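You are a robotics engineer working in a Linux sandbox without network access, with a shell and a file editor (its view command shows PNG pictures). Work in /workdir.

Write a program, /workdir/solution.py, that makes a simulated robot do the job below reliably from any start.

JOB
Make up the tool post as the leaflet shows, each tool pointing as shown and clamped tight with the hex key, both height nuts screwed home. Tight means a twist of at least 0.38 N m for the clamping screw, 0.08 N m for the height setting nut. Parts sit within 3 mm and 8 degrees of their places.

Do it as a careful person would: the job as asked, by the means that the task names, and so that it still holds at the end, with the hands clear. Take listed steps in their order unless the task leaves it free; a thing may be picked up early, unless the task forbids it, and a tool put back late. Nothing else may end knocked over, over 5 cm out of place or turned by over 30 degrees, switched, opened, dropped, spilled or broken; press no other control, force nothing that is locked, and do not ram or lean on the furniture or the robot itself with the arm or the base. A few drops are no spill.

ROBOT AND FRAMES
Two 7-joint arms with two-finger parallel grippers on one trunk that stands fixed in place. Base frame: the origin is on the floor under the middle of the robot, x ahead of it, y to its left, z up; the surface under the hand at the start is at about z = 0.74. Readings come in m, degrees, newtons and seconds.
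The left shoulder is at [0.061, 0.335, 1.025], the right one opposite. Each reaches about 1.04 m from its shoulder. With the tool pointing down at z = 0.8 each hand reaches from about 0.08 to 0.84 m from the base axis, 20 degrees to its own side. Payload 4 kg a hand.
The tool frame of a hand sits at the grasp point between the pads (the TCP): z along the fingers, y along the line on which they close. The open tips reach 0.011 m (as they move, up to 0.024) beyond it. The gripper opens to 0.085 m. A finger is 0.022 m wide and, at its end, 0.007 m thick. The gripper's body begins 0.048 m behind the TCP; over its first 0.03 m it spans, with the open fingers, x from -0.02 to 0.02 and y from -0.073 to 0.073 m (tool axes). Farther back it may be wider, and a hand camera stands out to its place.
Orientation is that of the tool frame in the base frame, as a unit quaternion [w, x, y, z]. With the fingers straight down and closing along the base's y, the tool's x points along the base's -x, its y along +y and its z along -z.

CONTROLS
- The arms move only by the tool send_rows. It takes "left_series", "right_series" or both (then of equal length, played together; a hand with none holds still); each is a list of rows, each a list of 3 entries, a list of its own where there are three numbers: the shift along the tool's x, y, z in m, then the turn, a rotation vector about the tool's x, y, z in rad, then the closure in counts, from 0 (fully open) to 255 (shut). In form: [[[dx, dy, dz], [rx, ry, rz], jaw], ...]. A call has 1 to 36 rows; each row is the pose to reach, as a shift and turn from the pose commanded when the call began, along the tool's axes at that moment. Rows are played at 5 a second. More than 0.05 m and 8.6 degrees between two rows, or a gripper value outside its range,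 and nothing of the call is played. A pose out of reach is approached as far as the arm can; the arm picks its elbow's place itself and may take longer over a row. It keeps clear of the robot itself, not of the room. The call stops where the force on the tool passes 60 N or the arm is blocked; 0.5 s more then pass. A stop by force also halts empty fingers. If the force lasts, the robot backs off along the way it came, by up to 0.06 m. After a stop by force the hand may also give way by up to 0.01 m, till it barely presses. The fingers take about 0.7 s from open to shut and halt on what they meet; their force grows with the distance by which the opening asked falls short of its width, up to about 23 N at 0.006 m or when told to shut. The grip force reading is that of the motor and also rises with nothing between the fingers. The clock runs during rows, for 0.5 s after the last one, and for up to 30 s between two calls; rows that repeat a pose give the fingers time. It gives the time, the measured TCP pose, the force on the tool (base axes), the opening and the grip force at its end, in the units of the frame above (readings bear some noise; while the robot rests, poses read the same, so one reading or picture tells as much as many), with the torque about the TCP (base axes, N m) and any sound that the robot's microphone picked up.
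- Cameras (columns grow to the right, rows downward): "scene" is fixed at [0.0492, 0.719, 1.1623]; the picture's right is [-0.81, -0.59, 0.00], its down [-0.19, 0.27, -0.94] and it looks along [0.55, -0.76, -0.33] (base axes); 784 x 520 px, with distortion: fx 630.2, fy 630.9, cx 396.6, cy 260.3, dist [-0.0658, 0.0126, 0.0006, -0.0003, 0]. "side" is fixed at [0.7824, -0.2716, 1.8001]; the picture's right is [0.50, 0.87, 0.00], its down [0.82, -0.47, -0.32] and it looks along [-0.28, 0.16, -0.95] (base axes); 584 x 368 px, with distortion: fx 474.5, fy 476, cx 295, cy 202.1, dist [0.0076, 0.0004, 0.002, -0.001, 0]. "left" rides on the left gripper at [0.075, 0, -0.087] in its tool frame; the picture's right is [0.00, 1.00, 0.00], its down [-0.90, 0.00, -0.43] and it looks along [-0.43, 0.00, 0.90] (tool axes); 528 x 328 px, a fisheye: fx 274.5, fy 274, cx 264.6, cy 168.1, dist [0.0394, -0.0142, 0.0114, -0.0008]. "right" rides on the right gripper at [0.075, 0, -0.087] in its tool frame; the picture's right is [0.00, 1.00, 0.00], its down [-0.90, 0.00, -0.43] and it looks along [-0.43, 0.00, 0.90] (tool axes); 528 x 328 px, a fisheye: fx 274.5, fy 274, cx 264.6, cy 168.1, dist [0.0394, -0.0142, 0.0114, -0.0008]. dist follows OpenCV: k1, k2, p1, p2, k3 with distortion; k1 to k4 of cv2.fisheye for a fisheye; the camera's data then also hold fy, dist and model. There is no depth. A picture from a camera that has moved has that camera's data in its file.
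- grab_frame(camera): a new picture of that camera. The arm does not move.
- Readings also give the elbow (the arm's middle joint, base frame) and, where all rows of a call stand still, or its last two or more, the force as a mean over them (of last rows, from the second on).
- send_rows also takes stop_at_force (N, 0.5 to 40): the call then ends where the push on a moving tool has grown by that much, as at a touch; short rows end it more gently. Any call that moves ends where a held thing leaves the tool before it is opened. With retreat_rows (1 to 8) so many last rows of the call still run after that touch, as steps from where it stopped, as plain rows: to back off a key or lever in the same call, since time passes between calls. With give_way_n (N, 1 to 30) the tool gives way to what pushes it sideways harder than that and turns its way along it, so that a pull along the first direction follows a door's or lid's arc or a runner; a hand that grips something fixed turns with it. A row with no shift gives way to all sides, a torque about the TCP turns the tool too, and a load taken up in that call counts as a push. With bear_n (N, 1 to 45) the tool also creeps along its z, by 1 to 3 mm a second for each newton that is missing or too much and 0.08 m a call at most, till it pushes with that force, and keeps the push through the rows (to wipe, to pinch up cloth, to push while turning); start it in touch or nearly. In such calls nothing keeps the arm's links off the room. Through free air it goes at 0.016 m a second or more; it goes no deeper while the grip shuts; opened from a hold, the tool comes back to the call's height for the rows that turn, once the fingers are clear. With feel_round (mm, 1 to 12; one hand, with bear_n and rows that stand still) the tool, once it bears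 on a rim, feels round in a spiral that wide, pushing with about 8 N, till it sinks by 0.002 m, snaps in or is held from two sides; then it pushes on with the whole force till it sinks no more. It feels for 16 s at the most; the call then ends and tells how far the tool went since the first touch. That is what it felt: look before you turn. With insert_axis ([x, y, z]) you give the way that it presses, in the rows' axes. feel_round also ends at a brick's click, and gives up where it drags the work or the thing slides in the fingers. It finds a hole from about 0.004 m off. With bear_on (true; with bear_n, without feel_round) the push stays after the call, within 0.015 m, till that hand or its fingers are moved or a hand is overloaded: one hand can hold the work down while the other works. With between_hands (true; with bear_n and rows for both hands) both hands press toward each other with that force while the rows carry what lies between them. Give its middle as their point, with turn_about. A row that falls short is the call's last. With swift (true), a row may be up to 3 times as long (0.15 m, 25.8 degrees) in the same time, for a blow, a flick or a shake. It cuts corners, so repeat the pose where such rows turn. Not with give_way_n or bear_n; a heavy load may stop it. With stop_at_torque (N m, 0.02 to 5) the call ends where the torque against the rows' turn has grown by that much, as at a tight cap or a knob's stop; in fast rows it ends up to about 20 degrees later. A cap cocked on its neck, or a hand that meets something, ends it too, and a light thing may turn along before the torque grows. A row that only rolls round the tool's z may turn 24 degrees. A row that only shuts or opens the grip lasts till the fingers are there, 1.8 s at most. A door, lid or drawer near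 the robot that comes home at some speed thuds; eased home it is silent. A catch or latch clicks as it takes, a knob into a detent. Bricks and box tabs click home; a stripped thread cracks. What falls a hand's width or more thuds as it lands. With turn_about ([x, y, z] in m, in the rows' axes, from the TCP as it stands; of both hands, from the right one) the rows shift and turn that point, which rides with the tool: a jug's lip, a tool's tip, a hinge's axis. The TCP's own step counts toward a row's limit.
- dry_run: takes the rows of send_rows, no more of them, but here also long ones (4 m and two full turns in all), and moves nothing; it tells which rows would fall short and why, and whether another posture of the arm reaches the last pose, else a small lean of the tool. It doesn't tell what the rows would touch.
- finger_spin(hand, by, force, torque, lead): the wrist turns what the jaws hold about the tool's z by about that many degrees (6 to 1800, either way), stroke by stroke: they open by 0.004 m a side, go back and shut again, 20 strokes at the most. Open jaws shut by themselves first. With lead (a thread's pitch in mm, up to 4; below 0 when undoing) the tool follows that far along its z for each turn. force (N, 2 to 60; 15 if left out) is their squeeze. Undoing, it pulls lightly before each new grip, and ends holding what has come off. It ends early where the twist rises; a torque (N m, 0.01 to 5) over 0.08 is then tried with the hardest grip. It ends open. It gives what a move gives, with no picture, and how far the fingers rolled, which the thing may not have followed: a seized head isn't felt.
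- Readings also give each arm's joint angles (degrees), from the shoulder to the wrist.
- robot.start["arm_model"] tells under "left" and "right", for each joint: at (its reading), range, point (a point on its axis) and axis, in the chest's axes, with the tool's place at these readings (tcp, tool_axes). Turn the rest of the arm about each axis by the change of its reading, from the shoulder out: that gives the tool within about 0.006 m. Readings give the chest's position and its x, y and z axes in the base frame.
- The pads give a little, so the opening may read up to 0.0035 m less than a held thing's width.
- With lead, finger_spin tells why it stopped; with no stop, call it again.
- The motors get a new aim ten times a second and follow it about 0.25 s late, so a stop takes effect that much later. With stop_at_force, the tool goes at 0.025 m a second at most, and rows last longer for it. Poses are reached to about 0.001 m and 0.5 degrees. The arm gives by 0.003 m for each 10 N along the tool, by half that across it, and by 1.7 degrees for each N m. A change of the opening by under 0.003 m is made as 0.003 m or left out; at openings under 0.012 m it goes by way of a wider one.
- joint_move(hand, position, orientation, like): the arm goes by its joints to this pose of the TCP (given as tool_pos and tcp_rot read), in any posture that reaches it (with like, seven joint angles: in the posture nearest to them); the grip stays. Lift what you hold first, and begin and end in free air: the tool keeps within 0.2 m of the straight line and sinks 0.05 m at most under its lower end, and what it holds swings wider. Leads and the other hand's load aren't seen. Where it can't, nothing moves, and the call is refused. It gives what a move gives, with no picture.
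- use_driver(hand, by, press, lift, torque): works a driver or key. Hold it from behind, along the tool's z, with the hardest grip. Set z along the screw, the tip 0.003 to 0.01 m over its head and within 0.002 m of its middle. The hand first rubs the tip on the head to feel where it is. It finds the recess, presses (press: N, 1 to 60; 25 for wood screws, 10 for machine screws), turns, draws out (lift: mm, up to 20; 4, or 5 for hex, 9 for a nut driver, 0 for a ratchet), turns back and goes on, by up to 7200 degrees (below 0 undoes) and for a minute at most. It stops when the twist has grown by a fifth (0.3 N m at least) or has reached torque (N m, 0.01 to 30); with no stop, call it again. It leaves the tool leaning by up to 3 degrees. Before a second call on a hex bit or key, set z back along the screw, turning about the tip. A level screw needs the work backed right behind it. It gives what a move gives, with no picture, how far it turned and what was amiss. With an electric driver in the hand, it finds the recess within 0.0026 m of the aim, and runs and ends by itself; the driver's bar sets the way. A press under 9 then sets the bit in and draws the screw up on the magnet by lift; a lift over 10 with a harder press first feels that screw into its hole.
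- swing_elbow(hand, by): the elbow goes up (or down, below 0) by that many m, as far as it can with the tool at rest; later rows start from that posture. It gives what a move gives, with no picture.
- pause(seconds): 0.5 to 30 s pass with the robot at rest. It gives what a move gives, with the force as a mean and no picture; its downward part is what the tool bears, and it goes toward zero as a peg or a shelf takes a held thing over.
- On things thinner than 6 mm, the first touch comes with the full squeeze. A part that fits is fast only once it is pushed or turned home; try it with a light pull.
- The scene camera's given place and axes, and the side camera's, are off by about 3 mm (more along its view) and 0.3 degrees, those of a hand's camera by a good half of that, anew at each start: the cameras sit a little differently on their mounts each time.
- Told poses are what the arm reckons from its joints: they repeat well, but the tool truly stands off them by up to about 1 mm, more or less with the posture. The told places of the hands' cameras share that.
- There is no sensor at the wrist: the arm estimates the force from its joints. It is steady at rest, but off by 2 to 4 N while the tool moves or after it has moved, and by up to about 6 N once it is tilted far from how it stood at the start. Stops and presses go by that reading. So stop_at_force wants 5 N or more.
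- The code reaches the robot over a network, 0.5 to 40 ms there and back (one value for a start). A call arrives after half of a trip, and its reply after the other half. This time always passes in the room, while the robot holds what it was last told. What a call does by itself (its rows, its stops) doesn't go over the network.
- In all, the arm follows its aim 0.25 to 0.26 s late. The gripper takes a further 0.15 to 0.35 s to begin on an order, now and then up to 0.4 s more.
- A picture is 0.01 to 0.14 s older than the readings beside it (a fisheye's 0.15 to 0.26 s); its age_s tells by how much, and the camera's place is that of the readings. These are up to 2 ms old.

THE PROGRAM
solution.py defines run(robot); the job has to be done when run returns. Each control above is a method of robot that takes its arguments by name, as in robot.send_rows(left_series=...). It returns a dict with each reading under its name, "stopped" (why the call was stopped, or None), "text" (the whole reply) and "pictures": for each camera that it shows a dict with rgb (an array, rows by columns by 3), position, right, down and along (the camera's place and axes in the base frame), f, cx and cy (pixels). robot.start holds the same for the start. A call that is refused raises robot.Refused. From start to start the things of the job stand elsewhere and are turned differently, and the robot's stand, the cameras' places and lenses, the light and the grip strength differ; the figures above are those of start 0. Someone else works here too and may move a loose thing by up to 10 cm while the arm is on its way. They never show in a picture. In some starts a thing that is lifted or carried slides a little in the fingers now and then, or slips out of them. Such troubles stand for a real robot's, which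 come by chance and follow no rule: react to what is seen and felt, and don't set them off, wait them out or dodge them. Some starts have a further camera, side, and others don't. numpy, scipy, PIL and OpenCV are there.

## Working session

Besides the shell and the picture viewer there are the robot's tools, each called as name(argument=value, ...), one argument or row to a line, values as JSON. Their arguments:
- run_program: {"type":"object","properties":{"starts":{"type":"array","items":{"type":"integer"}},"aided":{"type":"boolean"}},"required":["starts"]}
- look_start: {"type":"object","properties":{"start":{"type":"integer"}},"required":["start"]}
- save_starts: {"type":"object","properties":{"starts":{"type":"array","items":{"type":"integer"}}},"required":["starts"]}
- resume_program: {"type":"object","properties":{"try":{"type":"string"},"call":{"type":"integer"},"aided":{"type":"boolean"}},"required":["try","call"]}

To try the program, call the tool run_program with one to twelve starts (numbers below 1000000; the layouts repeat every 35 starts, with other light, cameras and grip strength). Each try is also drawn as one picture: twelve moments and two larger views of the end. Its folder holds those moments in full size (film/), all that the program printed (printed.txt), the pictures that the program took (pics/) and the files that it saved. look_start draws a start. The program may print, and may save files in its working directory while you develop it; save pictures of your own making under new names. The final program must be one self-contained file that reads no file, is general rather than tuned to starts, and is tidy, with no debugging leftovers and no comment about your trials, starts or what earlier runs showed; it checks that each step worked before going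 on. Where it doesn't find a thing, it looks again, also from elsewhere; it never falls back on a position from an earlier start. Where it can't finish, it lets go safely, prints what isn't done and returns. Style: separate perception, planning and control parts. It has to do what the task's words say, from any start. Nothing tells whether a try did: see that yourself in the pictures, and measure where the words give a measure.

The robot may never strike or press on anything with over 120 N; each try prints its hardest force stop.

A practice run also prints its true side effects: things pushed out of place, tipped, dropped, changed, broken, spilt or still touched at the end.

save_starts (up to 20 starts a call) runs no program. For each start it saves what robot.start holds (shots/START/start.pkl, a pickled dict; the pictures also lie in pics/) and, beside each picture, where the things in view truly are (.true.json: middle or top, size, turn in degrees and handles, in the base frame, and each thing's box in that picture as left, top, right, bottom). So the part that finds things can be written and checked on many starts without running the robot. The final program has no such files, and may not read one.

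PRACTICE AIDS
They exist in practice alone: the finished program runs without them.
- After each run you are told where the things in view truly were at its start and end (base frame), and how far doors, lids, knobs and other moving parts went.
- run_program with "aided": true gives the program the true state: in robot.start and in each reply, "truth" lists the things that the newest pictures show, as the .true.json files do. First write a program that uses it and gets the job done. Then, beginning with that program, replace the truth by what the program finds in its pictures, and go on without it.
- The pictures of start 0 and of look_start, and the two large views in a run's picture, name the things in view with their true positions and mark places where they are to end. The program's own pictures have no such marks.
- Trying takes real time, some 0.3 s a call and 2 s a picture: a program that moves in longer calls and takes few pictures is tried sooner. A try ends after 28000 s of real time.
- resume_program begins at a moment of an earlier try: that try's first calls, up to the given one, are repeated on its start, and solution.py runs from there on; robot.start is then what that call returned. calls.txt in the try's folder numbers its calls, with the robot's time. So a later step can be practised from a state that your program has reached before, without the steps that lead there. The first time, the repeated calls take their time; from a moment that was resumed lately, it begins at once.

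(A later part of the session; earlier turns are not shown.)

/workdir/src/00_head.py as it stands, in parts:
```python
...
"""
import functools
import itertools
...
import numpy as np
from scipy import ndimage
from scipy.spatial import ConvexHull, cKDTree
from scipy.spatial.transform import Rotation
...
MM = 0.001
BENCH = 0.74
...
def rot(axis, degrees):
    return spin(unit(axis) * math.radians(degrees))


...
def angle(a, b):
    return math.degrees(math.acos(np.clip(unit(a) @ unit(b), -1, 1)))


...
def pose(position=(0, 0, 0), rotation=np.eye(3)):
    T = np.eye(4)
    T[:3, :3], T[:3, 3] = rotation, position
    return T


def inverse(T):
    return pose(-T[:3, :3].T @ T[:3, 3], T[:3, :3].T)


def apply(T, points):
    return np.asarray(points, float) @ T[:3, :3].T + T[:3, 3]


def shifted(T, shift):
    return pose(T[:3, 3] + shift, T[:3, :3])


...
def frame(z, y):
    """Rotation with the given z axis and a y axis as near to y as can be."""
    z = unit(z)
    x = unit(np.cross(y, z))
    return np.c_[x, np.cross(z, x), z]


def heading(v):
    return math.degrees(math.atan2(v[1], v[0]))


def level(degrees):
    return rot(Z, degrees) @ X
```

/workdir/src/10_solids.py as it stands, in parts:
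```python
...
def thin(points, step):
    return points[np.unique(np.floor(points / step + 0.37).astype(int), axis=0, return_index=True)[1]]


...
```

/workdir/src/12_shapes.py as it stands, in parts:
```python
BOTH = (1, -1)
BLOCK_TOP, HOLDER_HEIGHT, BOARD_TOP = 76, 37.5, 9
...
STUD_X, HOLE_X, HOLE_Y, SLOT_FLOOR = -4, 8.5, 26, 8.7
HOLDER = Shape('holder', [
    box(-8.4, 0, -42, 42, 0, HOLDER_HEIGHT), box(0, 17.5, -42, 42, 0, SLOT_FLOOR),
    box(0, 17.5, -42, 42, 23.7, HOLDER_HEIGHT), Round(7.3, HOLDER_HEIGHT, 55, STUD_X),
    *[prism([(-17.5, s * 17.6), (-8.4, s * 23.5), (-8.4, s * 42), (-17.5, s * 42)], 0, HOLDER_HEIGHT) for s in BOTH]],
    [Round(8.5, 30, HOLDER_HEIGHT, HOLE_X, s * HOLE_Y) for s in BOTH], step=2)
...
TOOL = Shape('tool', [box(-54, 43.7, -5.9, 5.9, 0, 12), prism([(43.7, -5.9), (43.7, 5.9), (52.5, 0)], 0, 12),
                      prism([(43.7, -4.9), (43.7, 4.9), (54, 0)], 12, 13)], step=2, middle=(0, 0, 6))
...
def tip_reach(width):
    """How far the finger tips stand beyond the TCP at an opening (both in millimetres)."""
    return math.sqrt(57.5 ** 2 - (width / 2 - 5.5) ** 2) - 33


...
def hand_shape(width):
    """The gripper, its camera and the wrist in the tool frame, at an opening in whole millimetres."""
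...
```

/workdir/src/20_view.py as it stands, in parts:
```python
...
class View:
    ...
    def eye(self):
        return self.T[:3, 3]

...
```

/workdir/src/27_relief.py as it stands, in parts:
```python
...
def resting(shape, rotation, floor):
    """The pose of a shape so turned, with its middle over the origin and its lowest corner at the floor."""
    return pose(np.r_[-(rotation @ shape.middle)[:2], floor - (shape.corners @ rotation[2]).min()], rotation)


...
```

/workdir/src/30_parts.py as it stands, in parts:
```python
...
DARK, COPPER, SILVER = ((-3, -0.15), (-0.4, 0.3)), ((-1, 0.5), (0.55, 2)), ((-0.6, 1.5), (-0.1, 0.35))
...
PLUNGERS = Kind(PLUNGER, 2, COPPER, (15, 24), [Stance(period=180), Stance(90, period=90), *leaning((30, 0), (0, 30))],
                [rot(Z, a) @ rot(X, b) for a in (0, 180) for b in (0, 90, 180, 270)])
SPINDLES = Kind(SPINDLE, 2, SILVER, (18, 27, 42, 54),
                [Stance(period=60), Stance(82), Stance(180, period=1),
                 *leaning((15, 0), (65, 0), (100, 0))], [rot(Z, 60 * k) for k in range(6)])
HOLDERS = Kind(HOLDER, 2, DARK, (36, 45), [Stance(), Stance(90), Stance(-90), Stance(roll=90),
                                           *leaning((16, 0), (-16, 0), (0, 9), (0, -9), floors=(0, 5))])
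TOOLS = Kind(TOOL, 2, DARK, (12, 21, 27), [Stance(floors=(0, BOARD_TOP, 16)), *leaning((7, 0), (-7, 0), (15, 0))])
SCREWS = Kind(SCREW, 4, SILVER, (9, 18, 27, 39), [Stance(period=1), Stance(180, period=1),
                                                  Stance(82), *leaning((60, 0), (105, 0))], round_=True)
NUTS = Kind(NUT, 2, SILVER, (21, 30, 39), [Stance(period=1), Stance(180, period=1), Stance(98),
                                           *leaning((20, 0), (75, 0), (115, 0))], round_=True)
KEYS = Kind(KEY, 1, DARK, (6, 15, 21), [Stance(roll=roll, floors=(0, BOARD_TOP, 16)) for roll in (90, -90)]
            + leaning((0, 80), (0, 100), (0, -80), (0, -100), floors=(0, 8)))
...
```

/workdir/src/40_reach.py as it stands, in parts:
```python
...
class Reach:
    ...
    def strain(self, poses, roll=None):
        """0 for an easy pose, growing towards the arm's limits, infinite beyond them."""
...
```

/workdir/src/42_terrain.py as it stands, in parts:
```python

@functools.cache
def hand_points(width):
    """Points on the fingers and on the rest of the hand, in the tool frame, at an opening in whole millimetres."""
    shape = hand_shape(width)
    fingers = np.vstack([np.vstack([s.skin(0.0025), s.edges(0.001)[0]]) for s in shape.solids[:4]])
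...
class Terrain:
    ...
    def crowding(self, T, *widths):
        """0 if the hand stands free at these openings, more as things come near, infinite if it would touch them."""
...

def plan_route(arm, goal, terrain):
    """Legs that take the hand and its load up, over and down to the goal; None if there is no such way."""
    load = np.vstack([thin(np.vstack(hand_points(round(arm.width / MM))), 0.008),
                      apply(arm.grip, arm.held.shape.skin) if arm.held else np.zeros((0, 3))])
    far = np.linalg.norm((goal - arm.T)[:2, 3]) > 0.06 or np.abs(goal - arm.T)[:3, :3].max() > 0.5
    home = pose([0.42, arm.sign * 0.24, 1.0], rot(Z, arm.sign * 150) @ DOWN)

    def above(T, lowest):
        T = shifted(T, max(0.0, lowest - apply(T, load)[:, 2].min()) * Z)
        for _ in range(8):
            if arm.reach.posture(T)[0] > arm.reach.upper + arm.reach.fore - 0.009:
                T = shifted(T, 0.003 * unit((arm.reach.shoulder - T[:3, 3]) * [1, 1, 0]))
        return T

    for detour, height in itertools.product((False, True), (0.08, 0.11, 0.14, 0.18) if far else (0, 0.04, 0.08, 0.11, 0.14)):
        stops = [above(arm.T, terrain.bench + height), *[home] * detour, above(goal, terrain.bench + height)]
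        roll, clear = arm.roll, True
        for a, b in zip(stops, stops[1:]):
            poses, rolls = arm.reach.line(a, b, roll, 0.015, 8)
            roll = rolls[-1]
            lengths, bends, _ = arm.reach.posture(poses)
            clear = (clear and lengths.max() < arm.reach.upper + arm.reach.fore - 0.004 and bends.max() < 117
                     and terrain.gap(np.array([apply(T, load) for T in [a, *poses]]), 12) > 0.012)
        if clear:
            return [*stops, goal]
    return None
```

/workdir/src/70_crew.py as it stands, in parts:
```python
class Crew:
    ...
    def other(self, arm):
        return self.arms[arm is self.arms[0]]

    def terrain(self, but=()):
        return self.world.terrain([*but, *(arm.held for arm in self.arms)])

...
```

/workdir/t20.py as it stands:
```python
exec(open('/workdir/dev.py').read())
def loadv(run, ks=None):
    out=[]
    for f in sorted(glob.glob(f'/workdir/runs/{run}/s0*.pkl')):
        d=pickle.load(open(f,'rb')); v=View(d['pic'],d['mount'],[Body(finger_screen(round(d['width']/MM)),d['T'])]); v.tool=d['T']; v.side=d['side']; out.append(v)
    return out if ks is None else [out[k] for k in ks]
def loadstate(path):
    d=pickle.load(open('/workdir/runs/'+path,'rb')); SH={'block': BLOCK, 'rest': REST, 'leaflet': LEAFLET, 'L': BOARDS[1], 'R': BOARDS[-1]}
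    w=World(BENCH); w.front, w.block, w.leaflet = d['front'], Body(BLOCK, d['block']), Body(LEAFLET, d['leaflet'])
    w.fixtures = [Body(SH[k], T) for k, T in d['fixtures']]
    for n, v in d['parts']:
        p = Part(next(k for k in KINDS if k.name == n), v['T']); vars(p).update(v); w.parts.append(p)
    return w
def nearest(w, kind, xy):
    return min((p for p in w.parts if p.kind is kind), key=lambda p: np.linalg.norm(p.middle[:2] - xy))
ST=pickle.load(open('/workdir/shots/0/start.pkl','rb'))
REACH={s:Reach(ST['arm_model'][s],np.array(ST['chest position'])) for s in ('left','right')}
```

```bash
cd /workdir && cat > src/44_grasps.py <<'EOF'


class Grasp:
    """A way to hold a part: the tool's pose in the part's frame, the opening, and how poor a hold it is.

    The point of the part lies `aside` from the middle of the pads and `depth` behind their tips. A grasp that can bring
    the part to its place has a `lead`: the shift from that place at which the fingers must let go.
    """

    def __init__(self, point, closing, approach, width, aside, depth, cost, lead):
        R = frame(approach, closing)
        self.point, self.width, self.cost = np.array(point) * MM, width * MM, cost
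        self.T = pose(self.point - MM * (aside * R[:, 0] + (tip_reach(width) - depth) * R[:, 2]), R)
        self.lead = None if lead is None else pose(np.array(lead) * MM)


def pinches(point, closing, approach, width, pads, cost=0.0, lead=None):
    """Grasps at one point, with the hand either way round. Each of the pads is (pitch, aside, depth)."""
    return [Grasp(point, sign * closing, rot(closing, pitch) @ approach, width, sign * aside, depth,
                  cost + (pitch / 70) ** 2 + 0.4 * max(0.0, 5.5 - depth), lead)
            for pitch, aside, depth in pads for sign in BOTH]


def either_way(*pads):
    return [(sign * pitch, sign * aside, depth) for pitch, aside, depth in pads for sign in BOTH]


GRASPS = {
    PLUNGERS: [*pinches((-5, 0, 8), Y, -Z, 15.8, [(0, -6, 6.3)], lead=(-12, 0, 0)),
               *pinches((0, 0, 11), Y, -Z, 15.8, [(0, 0, 8), (20, 0, 5.5), (35, 3, 5.5)]),
               *pinches((3, 0, 11), Y, -Z, 15.8, [(45, 0, 4)]),
               *pinches((5, 0, 8), Y, -X, 15.8, [(0, 0, 8)]),
               *pinches((0, 0, 11), X, -Z, 19.8, [(0, 0, 8), (25, 0, 5)])],
    SPINDLES: [*pinches((0, 0, 41), Y, -Z, 13.9, [(0, 0, 6), (20, -3, 6)], lead=(0, 0, 2)),
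               *pinches((0, 0, 38.5), Y, -Z, 13.9, [(67, -6.5, 5), (82, -6, 8)], lead=(0, 0, 4)),
               *pinches((0, 0, 30), Y, -Z, 21.4, [(37, 4, 6), (52, 4, 6)], 2.0, lead=(0, 0, 4)),
               *pinches((0, 0, 14), Y, Z, 13.9, [(0, 0, 6), (-50, -3, 4), (-98, 0, 6)], 1.0),
               *pinches((0, 0, 22), Z, -X, 43.3, [(0, 0, 7)], 1.5)],
    HOLDERS: [*[grasp for yaw, cost in ((0, 0.0), (45, 0.7), (90, 0.7), (135, 0.7)) for grasp in pinches(
                  (STUD_X, 0, 49), level(yaw), -Z, 7.3, [(0, 0, 6.5), *either_way((18, 0, 6))], cost, lead=(0, 0, 8))],
              *[grasp for s in BOTH for grasp in (
                  *pinches((0, s * 27, 26), X, -Z, 35, [(0, 0, 14), (-s * 45, 0, 12)], 2.0),
                  *pinches((0, s * 30, 19), X, -s * Y, 35, [(0, 0, 14)], 2.0),
                  *[g for t in BOTH for g in pinches((t * 7, s * 27, 19), Z, -t * X, 37.5, [(0, 0, 12), (s * t * 45, 0, 12)], 2.0)])]],
    TOOLS: [*pinches((38, 0, 7), Y, -Z, 11.8, [(0, 0, 5.5), (-15, 2, 3.7)], lead=(15, 0, 1.3)),
            *pinches((44, 0, 7), Y, -Z, 11.8, [(15, 2, 3.5)], lead=(8, 0, 1.3)),
            *pinches((-48, 0, 7), Y, -Z, 11.8, [(0, 0, 5.5)], 0.3, lead=(-22, 0, 1.1)),
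            *pinches((-48, 0, 7), Y, -Z, 11.8, [(-15, -2, 3.5)], 0.3, lead=(-17, 0, 1.1)),
            *[grasp for roll in (0, 90, 180, 270) for x in (-35, -3, 28) for grasp in pinches(
                np.array([x, 0, 6]) + rot(X, roll) @ Z, rot(X, roll) @ Y, rot(X, roll) @ -Z, 11.9,
                [(0, 0, 5.5), *either_way((25, 7, 4.2))], abs(x) / 60)]],
    SCREWS: [*pinches((0, 0, 26), Y, -Z, 13, [(0, 0, 5)], lead=(0, 0, 0)),
             *pinches((0, 0, 24), Y, -Z, 13, [(37, 7, 3.9), (52, 6, 3.6), (67, 3, 3.7), (82, -1, 5.5)], lead=(0, 0, 1)),
             *pinches((0, 0, 8), Y, Z, 7.5, [(0, 0, 5), (-50, -8, 2.5)], 1.0),
             *pinches((0, 0, 14), Z, -X, 28, [(0, 0, 4)], 1.5)],
    NUTS: [*pinches((0, 0, 26), Y, -Z, 21.8, [(0, 0, 7)], lead=(0, 0, 0)),
           *pinches((0, 0, 25), Y, -Z, 21.8, [(20, 2, 6), (38, 4, 7), (53, 4, 7), (68, 3, 7), (98, 0, 8)]),
           *pinches((0, 0, 2), Y, Z, 29.5, [(0, 0, 8), (-40, -3, 7)], 1.0),
           *pinches((0, 0, 15.5), Z, -X, 31, [(0, 0, 8)], 1.5)],
    KEYS: [*pinches((0, 0, 91.7), Y, X, 6, [(0, 0, 13)], lead=(0, 0, 0)),
           *[grasp for s in BOTH for z, cost in ((32, 0.0), (18, 0.7)) for grasp in (
               *pinches((0, 0, z), X, s * Y, 6.9, [(0, 0, 6), *either_way((25, 3, 5))], cost),
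               *pinches((0, 0, z), X, s * Y, 6.9, [(0, 0, 2)], cost))]]}

# The ways in which a part may be put down between two grasps.
RESTS = {PLUNGERS: [np.eye(3)], SPINDLES: [np.eye(3), rot(Y, -82)], TOOLS: [np.eye(3)], SCREWS: [rot(Y, -82)],
         HOLDERS: [np.eye(3), rot(X, 90), rot(X, -90)], NUTS: [np.eye(3), rot(Y, -98)], KEYS: []}
EOF
cat > src/46_plan.py <<'EOF'


def labellings(kind, T):
    """The poses that stand for the same lie of a part; those of a turned part start with its y axis level."""
    if kind.tints is not SILVER:
        return T @ np.array(kind.twins)
    if kind.round or abs(T[2, 2]) < 0.8:
        T = T @ pose(rotation=rot(Z, heading(T[2, :3])))
    return T @ np.array([pose(rotation=rot(Z, a)) for a in range(0, 360, 30 if kind.round else 60)])


@functools.cache
def hands_apart(first, second):
    """Whether two hands can hold a part at once in these grasps, and each can come and go."""
    points = thin(np.vstack(hand_points(round(first.width / MM) + 14)), 0.006)
    shape = hand_shape(round(second.width / MM) + 14)
    return all(shape.depth(apply(pose(b * Z) @ inverse(second.T) @ first.T @ pose(-a * Z), points)).min() > 0.006
               for a, b in ((0, 0), (0.03, 0), (0, 0.03), (0.06, 0), (0, 0.06)))


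def meeting(giver, first, taker, second, bench):
    """The cost of a hand-over, and the pose in the air at which the part goes most easily from one grasp to the other."""
    if not hands_apart(first, second):
        return np.inf, None
    across = giver.sign * (second.T - first.T)[:3, 2]
    middle = (first.T + second.T)[:3, 3] / 2
    angles = np.array(list(itertools.product(range(0, 360, 15), (0, -20, 20), (0, -25, 25))))
    rotations = Rotation.from_euler('yxz', angles, degrees=True).as_matrix() @ frame(Y, X) @ frame(across, [3, 5, 7]).T
    poses = np.array([pose([x, 0, bench + 0.24] - R @ middle, R) for x in (0.4, 0.5) for R in rotations])
    costs = np.tile((angles[:, 1:] ** 2).sum(1) / 2000, 2)
    for arm, grasp in ((giver, first), (taker, second)):
        tools = poses @ grasp.T
        costs = costs + arm.reach.strain(tools) + arm.reach.strain(tools @ pose(-0.06 * Z))
        costs[(tools[:, 2, 2] > 0.05) | (arm.sign * tools[:, 1, 2] > -0.3)] = np.inf
    return costs.min(), poses[costs.argmin()]


class Goal:
    """Poses at any of which a part is wanted, and the grasps that may bring it there, with their leads."""

    def __init__(self, kind, places, any_grasp=False):
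        self.places = places
        self.leads = {g: np.eye(4) if any_grasp else g.lead for g in GRASPS[kind] if any_grasp or g.lead is not None}


Step = collections.namedtuple('Step', 'action arm grasp T')


class Planner:
    """The cheapest chain of picking, putting down and handing over that takes a part to its goal.

    The graph's nodes are holds (an arm and a grasp) and stands (the part's pose now, its places, and free spots). Its
    edges start with hopeful costs, and are checked for room only once a shortest path runs over them.
    """

    PUT, PASS = 5.0, 6.0

    def __init__(self, arms, terrain, part, goal, spots):
        self.terrain, self.kind, self.goal = terrain, part.kind, goal
        self.holds = [(arm, grasp) for arm in arms for grasp in GRASPS[part.kind]]
        self.stands = [part.T, *goal.places, *[shifted(resting(part.shape, rot(Z, yaw) @ rotation, 0), spot) for spot in spots
                                               for rotation in RESTS[part.kind] for yaw in range(0, 360, 30)]]
        self.first_spot = 1 + len(goal.places)
        self.twins = np.array([labellings(part.kind, T) for T in self.stands])
        self.twins[1:self.first_spot] = np.array(goal.places)[:, None]
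        self.strains = np.array([self._strains(arm, grasp) for arm, grasp in self.holds])
        holder = next((arm for arm in arms if arm.held is part), None)
        self.source = self.holds.index((holder, holder.grasp)) if holder else len(self.holds)
        self.checked = {}

    def _tools(self, grasp, stand):
        lead = self.goal.leads.get(grasp, np.eye(4)) if 0 < stand < self.first_spot else np.eye(4)
        return self.twins[stand] @ lead @ grasp.T

    def _strains(self, arm, grasp):
        tools = self.twins @ grasp.T
        tools[1:self.first_spot] = [self._tools(grasp, stand) for stand in range(1, self.first_spot)]
        possible = (tools[..., 2, 2] < -0.1) & (abs(tools[..., 2, 1]) < 0.55)
        possible[1:self.first_spot, 1:] = False
        possible[1:self.first_spot] &= grasp in self.goal.leads
        possible[self.first_spot:] &= tools[self.first_spot:, :, 2, 2] < -0.45
        strains = np.full(possible.shape, np.inf)
        strains[possible] = arm.reach.strain(tools[possible]) + 2 * abs(tools[possible][:, 2, 1])
        return strains

    def _check_stand(self, hold, stand):
        grasp, tools, best = self.holds[hold][1], self._tools(self.holds[hold][1], stand), (np.inf, None)
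        for twin in np.argsort(self.strains[hold, stand]):
            if self.strains[hold, stand, twin] < best[0]:
                cost = self.strains[hold, stand, twin] + self.terrain.crowding(tools[twin], grasp.width, grasp.width + SLACK)
                best = min(best, (cost, self.twins[stand, twin]), key=lambda item: item[0])
        return best

    def _may_pass(self, first, second):
        return (first[0] is not second[0] and np.linalg.norm(first[1].point - second[1].point) > 0.045
                and first[1].T[:3, 2] @ second[1].T[:3, 2] < 0.6 and self.kind in (TOOLS, KEYS))

    def solve(self):
        """The cost and the steps; an infinite cost and no steps if there is no way."""
        n, m = len(self.holds), len(self.stands)
        tolls, extras = np.full((2, n + m, n + m), np.inf)
        tolls[n:, :n] = [0.01 + grasp.cost for _, grasp in self.holds]
        tolls[n + 1:n + self.first_spot] = np.inf
        tolls[:n, n + 1:] = np.where(np.arange(1, m) < self.first_spot, 0.01, self.PUT)
        tolls[:n, :n] = [[self.PASS + b[1].cost if self._may_pass(a, b) else np.inf for b in self.holds] for a in self.holds]
        extras[:n, n:], extras[n:, :n], extras[:n, :n] = self.strains.min(2), self.strains.min(2).T, 0
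        for hold, stand in np.argwhere(np.isfinite(extras[:n, n:n + self.first_spot])):
            self._check(hold, n + stand, extras)
        for _ in range(1500):
            costs, before = csgraph.dijkstra(csgraph.csgraph_from_dense(tolls + extras, null_value=np.inf),
                                             indices=self.source, return_predecessors=True)
            path = [n + 1 + costs[n + 1:n + self.first_spot].argmin()]
            if np.isinf(costs[path[0]]):
                break
            while path[0] != self.source:
                path.insert(0, before[path[0]])
            edges = list(zip(path, path[1:]))
            if not sum(self._check(*sorted(edge), extras) for edge in edges):
                return costs[path[-1]], [self._step(*edge) for edge in edges]
        return np.inf, []

    def _check(self, hold, other, extras):
        """Find the true cost of an edge; tells whether that was still to do."""
        if (hold, other) in self.checked:
            return False
        n = len(self.holds)
        cost, self.checked[hold, other] = (self._check_stand(hold, other - n) if other >= n else
                                           meeting(*self.holds[hold], *self.holds[other], self.terrain.bench))
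        extras[hold, other] = extras[other, hold] = cost
        return True

    def _step(self, source, target):
        n = len(self.holds)
        action = 'pick' if source >= n else 'pass' if target < n else 'place' if target < n + self.first_spot else 'put'
        return Step(action, *self.holds[target if target < n else source], self.checked[tuple(sorted((source, target)))])
EOF
python3 - <<'EOF'
p='/workdir/src/00_head.py'; s=open(p).read()
s=s.replace("import functools","import collections\nimport functools").replace("from scipy import ndimage\n","from scipy.sparse import csgraph\n")
open(p,'w').write(s)
p='/workdir/src/42_terrain.py'; s=open(p).read()
s=s.replace('''def plan_route(''','''    def free_spots(self, low, high, radius, count):
        """Level spots well apart, on the bench or on a board, with so much room about them."""
        (x0, y0), (x1, y1) = np.clip((np.array([low[:2], high[:2]]) - self.ORIGIN) / MM, 0, self.SIZE).astype(int)
        top, spots = self.top[x0:x1, y0:y1], []
        room = np.max([cv2.distanceTransform(np.pad(abs(top - self.bench - floor * MM) < MM, 1).astype(np.uint8),
                                             cv2.DIST_L2, 5)[1:-1, 1:-1] for floor in (0, BOARD_TOP)], 0) * MM
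        while len(spots) < count and room.max() > radius:
            i, j = np.unravel_index(room.argmax(), room.shape)
            spots.append(np.r_[self.ORIGIN + np.array([x0 + i, y0 + j]) * MM, top[i, j]])
            cv2.circle(room, (int(j), int(i)), 90, 0, -1)
        return spots


def plan_route(''').replace("0.01))\n\n\n    def free_spots","0.01))\n\n    def free_spots")
s=s.replace('''

@functools.cache
def hand_points''','''

SLACK = 0.007    # by how much the fingers open beyond a part's width, at the least


@functools.cache
def hand_points''')
open(p,'w').write(s)
EOF
grep -n ndimage src/[0-9]*.py; cat >> t20.py <<'EOF'
class FakeArm:
    def __init__(s,side): s.side=side; s.sign=1 if side=='left' else -1; s.reach=REACH[side]; s.held=None
ARMS=[FakeArm('left'),FakeArm('right')]
def desc(steps): return ' | '.join('%s %s g%d tilt%d'%(s.action,s.arm.side[0],[g for k in GRASPS.values() for g in [k] if s.grasp in k][0].index(s.grasp),angle((s.T@s.grasp.T)[:3,2],-Z))+(' @%s'%np.round(s.T[:3,3],2) if s.action in('put','pass') else '') for s in steps)
EOF
cat > t21.py <<'EOF'
exec(open('/workdir/t20.py').read())
w=loadstate('021_start0/spun.state')
at=lambda x,y,z,yaw=0: w.block.T @ pose(np.array([x, y, z]) * MM, rot(Z, yaw))
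b=w.block.T[:3,3]
def go(part,goal):
    t=time.time(); terrain=w.terrain([part]); spots=terrain.free_spots([w.front,b[1]-0.42],b+[0.1,0.42,0],part.shape.radius+0.012,8); t1=time.time()
    P=Planner(ARMS,terrain,part,goal,spots); t2=time.time(); c,steps=P.solve(); print(part.kind.name,round(c,2),desc(steps),'t',np.round([t1-t,t2-t1,time.time()-t2],2),len(P.checked),len(spots)); return steps
key=nearest(w,KEYS,(0.5,0))
st=go(key,Goal(KEYS,[at(-26,-68.5,90,a)@pose(rotation=rot(Y,90))@pose([-0.0327,0,-0.0917]) for a in range(0,360,30)]))
print(st[1].T@st[0].grasp.T, st[1].T@st[1].grasp.T)
go(nearest(w,SCREWS,(0.612,0.281)),Goal(SCREWS,[at(26,68.5,60,a) for a in range(0,360,30)]))
go(nearest(w,SCREWS,(0.612,0.281)),Goal(SCREWS,[at(26,-68.5,60,a) for a in range(0,360,30)]))
go(nearest(w,NUTS,(0.485,-0.386)),Goal(NUTS,[at(0,56,85,a) for a in range(0,360,30)]))
tool=nearest(w,TOOLS,(0.65,0.1)); 
for roll in (0,90,180):
    tool.T=shifted(resting(TOOL,rot(Z,30)@rot(X,roll),BENCH),[0.5,0.15,0]); go(tool,Goal(TOOLS,[at(8,67.3,38.7,0)]))
h=nearest(w,HOLDERS,(0.65,0.1)); w.parts.remove(tool)
for R in (rot(Y,90),rot(Y,-90),rot(X,90)):
    h.T=shifted(resting(HOLDER,rot(Z,30)@R,BENCH),[0.52,0.37,0]); go(h,Goal(HOLDERS,[at(0,60,30,90)]))
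EOF
python3 t21.py
```

```text
key 6.02 pick l g19 tilt0 | pass r g1 tilt50 @[ 0.34 -0.    1.  ] | place r g1 tilt0 t [0.19 0.02 0.69] 78 1
[[ 0.8955  0.3146 -0.3146  0.3744]
 [ 0.     -0.7071 -0.7071  0.0106]
 [-0.445   0.6332 -0.6332  0.9955]
 [ 0.      0.      0.      1.    ]] [[ 0.8955 -0.3146 -0.3146  0.4256]
 [ 0.     -0.7071  0.7071 -0.0106]
 [-0.445  -0.6332 -0.6332  0.9645]
 [ 0.      0.      0.      1.    ]]
screw 1.63 pick l g8 tilt0 | place l g8 tilt81 t [0.16 0.06 0.38] 112 8
screw 7.57 pick l g8 tilt0 | put l g8 tilt0 @[0.46 0.09 0.74] | pick r g3 tilt45 | place r g3 tilt37 t [0.14 0.06 0.1 ] 135 8
nut 0.95 pick r g0 tilt0 | place r g0 tilt0 t [0.14 0.11 0.26] 60 8
tool 2.82 pick r g7 tilt0 | place r g7 tilt0 t [0.14 0.03 0.29] 58 1
tool 10.81 pick r g65 tilt0 | pass l g0 tilt26 @[0.5  0.   0.96] | place l g0 tilt0 t [0.14 0.03 0.25] 43 1
tool 9.89 pick r g47 tilt0 | pass l g1 tilt90 @[ 0.5  -0.01  0.98] | place l g1 tilt0 t [0.14 0.03 0.11] 41 1
holder 15.38 pick l g36 tilt45 | put l g36 tilt45 @[0.49 0.06 0.78] | pick r g26 tilt45 | put r g26 tilt45 @[0.46 0.08 0.74] | pick l g1 tilt0 | place l g1 tilt0 t [0.14 0.02 0.36] 48 1
holder 15.33 pick l g33 tilt45 | put l g33 tilt45 @[0.49 0.06 0.78] | pick r g26 tilt45 | put r g26 tilt45 @[0.46 0.08 0.74] | pick l g1 tilt0 | place l g1 tilt0 t [0.14 0.02 0.07] 50 1
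holder 7.83 pick l g27 tilt45 | put l g27 tilt45 @[0.46 0.08 0.74] | pick l g1 tilt0 | place l g1 tilt0 t [0.14 0.02 0.07] 46 1
```

```bash
cd /workdir; ls; wc -l src/*; cat build.sh; cat devhooks.py
```

```text
__pycache__
build.sh
ctx.py
data.py
dev.py
devhooks.py
e1.py
e2.py
e3.py
e4.py
e5.py
e6.py
ev.sh
exp.py
exp2.py
mont.py
mountL0.pkl
mounts.pkl
pics
pk.py
runs
shapefit.py
shapes_dev.py
shots
solution.py
src
start0
t1.py
t10.py
t11.py
t12.py
t13.py
t2.py
t20.py
t21.py
t3.py
t4.py
t5.py
t6.py
t7.py
t8.py
t9.py
v
xh.py
   95 src/00_head.py
  143 src/10_solids.py
  100 src/12_shapes.py
  237 src/20_view.py
   23 src/25_coarse.py
  167 src/27_relief.py
  248 src/30_parts.py
   58 src/35_world.py
   68 src/40_reach.py
   89 src/42_terrain.py
   67 src/44_grasps.py
  135 src/46_plan.py
  102 src/60_arm.py
   80 src/70_crew.py
   80 src/base0.py
   50 src/cam.py
 1742 total
#!/bin/bash
# usage: build.sh [exp file]  -> solution.py
cd /workdir
if [ -n "$1" ]; then cat src/[0-9]*.py devhooks.py "$@" > solution.py; else cat src/[0-9]*.py > solution.py; fi
python3 -m py_compile solution.py && wc -l solution.py

import pickle, time, os
np.set_printoptions(precision=2, suppress=True, linewidth=160)
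_call = Arm.call
SHOTS = []
CALLS = [0]
T0 = time.time()
def look(self, name=''):
    pic = self.robot.grab_frame(camera=self.side)['pictures'][self.side]
    CALLS[0] += 1
    pickle.dump({'pic': pic, 'side': self.side, 'T': self.T, 'width': self.width, 'name': name, 'mount': self.mount}, open('s%03d.pkl' % len(SHOTS), 'wb'))
    v = self.view(pic); v.number = len(SHOTS)
    SHOTS.append(name)
    return v
def call(self, control, **a):
    r = _call(self, control, **a)
    CALLS[0] += 1
    ex = [l for l in r['text'].split('\n') if l and not l.startswith(('left_', 'right_', 'chest', 't:')) and 'joints allow' not in l]
    ex = [l.split('; the commanded')[0] for l in ex]
    if ex: print('  #', CALLS[0], r.get('t'), control, ex)
    return r
Arm.look, Arm.call = look, call
SHAPES = {'block': BLOCK, 'rest': REST, 'leaflet': LEAFLET, 'L': BOARDS[1], 'R': BOARDS[-1]}
def save(crew, name):
    w = crew.world
    key = lambda b: next(k for k, s in SHAPES.items() if s is b.shape)
    pickle.dump(dict(front=w.front, block=w.block.T, leaflet=w.leaflet and w.leaflet.T, fixtures=[(key(b), b.T) for b in w.fixtures],
        parts=[(p.kind.name, {k: v for k, v in vars(p).items() if k not in ('kind', 'shape', 'views')}) for p in w.parts],
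        arms=[(a.mount, a.jaw, w.parts.index(a.held) if a.held else None, a.grip) for a in crew.arms], calls=CALLS[0], model=crew.robot.start['arm_model'],
        extra={k: v for k, v in vars(crew).items() if k not in ('robot', 'arms', 'world')}), open(name + '.state', 'wb'))
    print('== saved', name, 'after call', CALLS[0], 't', crew.arms[0].readings['t'], 'wall', round(time.time() - T0), 'cpu', round(time.process_time()))
def restore(robot, path, cls=None):
    d = pickle.load(open('/workdir/' + path, 'rb'))
    robot.start.setdefault('arm_model', d['model'])
    crew = (cls or Crew)(robot); w = crew.world
    w.front, w.block, w.leaflet = d['front'], Body(BLOCK, d['block']), Body(LEAFLET, d['leaflet'])
    w.fixtures = [Body(SHAPES[k], T) for k, T in d['fixtures']]
    for n, v in d['parts']:
        p = Part(next(k for k in KINDS if k.name == n), v['T']); vars(p).update(v); w.parts.append(p)
    for a, (m, j, h, g) in zip(crew.arms, d['arms']):
        a.mount, a.jaw, a.held, a.grip = m, j, None if h is None else w.parts[h], g
    vars(crew).update(d['extra'])
    CALLS[0] = d['calls']
    return crew
def show(view, bodies, name, half=None, size=400):
    uv = view.project(apply(bodies[0].T, bodies[0].shape.corners)); c = (uv.min(0) + uv.max(0)) / 2; h = half or max((uv.max(0) - uv.min(0)).max() / 2 * 1.5, 30)
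    s = size / 2 / h; M = np.array([[s, 0, size / 2 - s * c[0]], [0, s, size / 2 - s * c[1]]])
    im = cv2.warpAffine(view.rgb[:, :, ::-1].copy(), M, (size, size), flags=cv2.INTER_CUBIC); im = (255 * (im / 255.) ** 0.7).astype(np.uint8)
    for b in bodies:
        t = Trace(b, view, 2, [o for o in bodies if o is not b])
        for p, k in zip(t.pixels, t.match()): cv2.circle(im, tuple(np.round((s * (p - c) + size / 2) * 16).astype(int).tolist()), 14, (0, int(255 * k), int(255 * (1 - k))), -1, cv2.LINE_AA, 4)
    cv2.putText(im, name, (3, 14), 0, 0.5, (0, 255, 255), 1)
    cv2.imwrite('o%04d_%s.png' % (CALLS[0], name), im)
```

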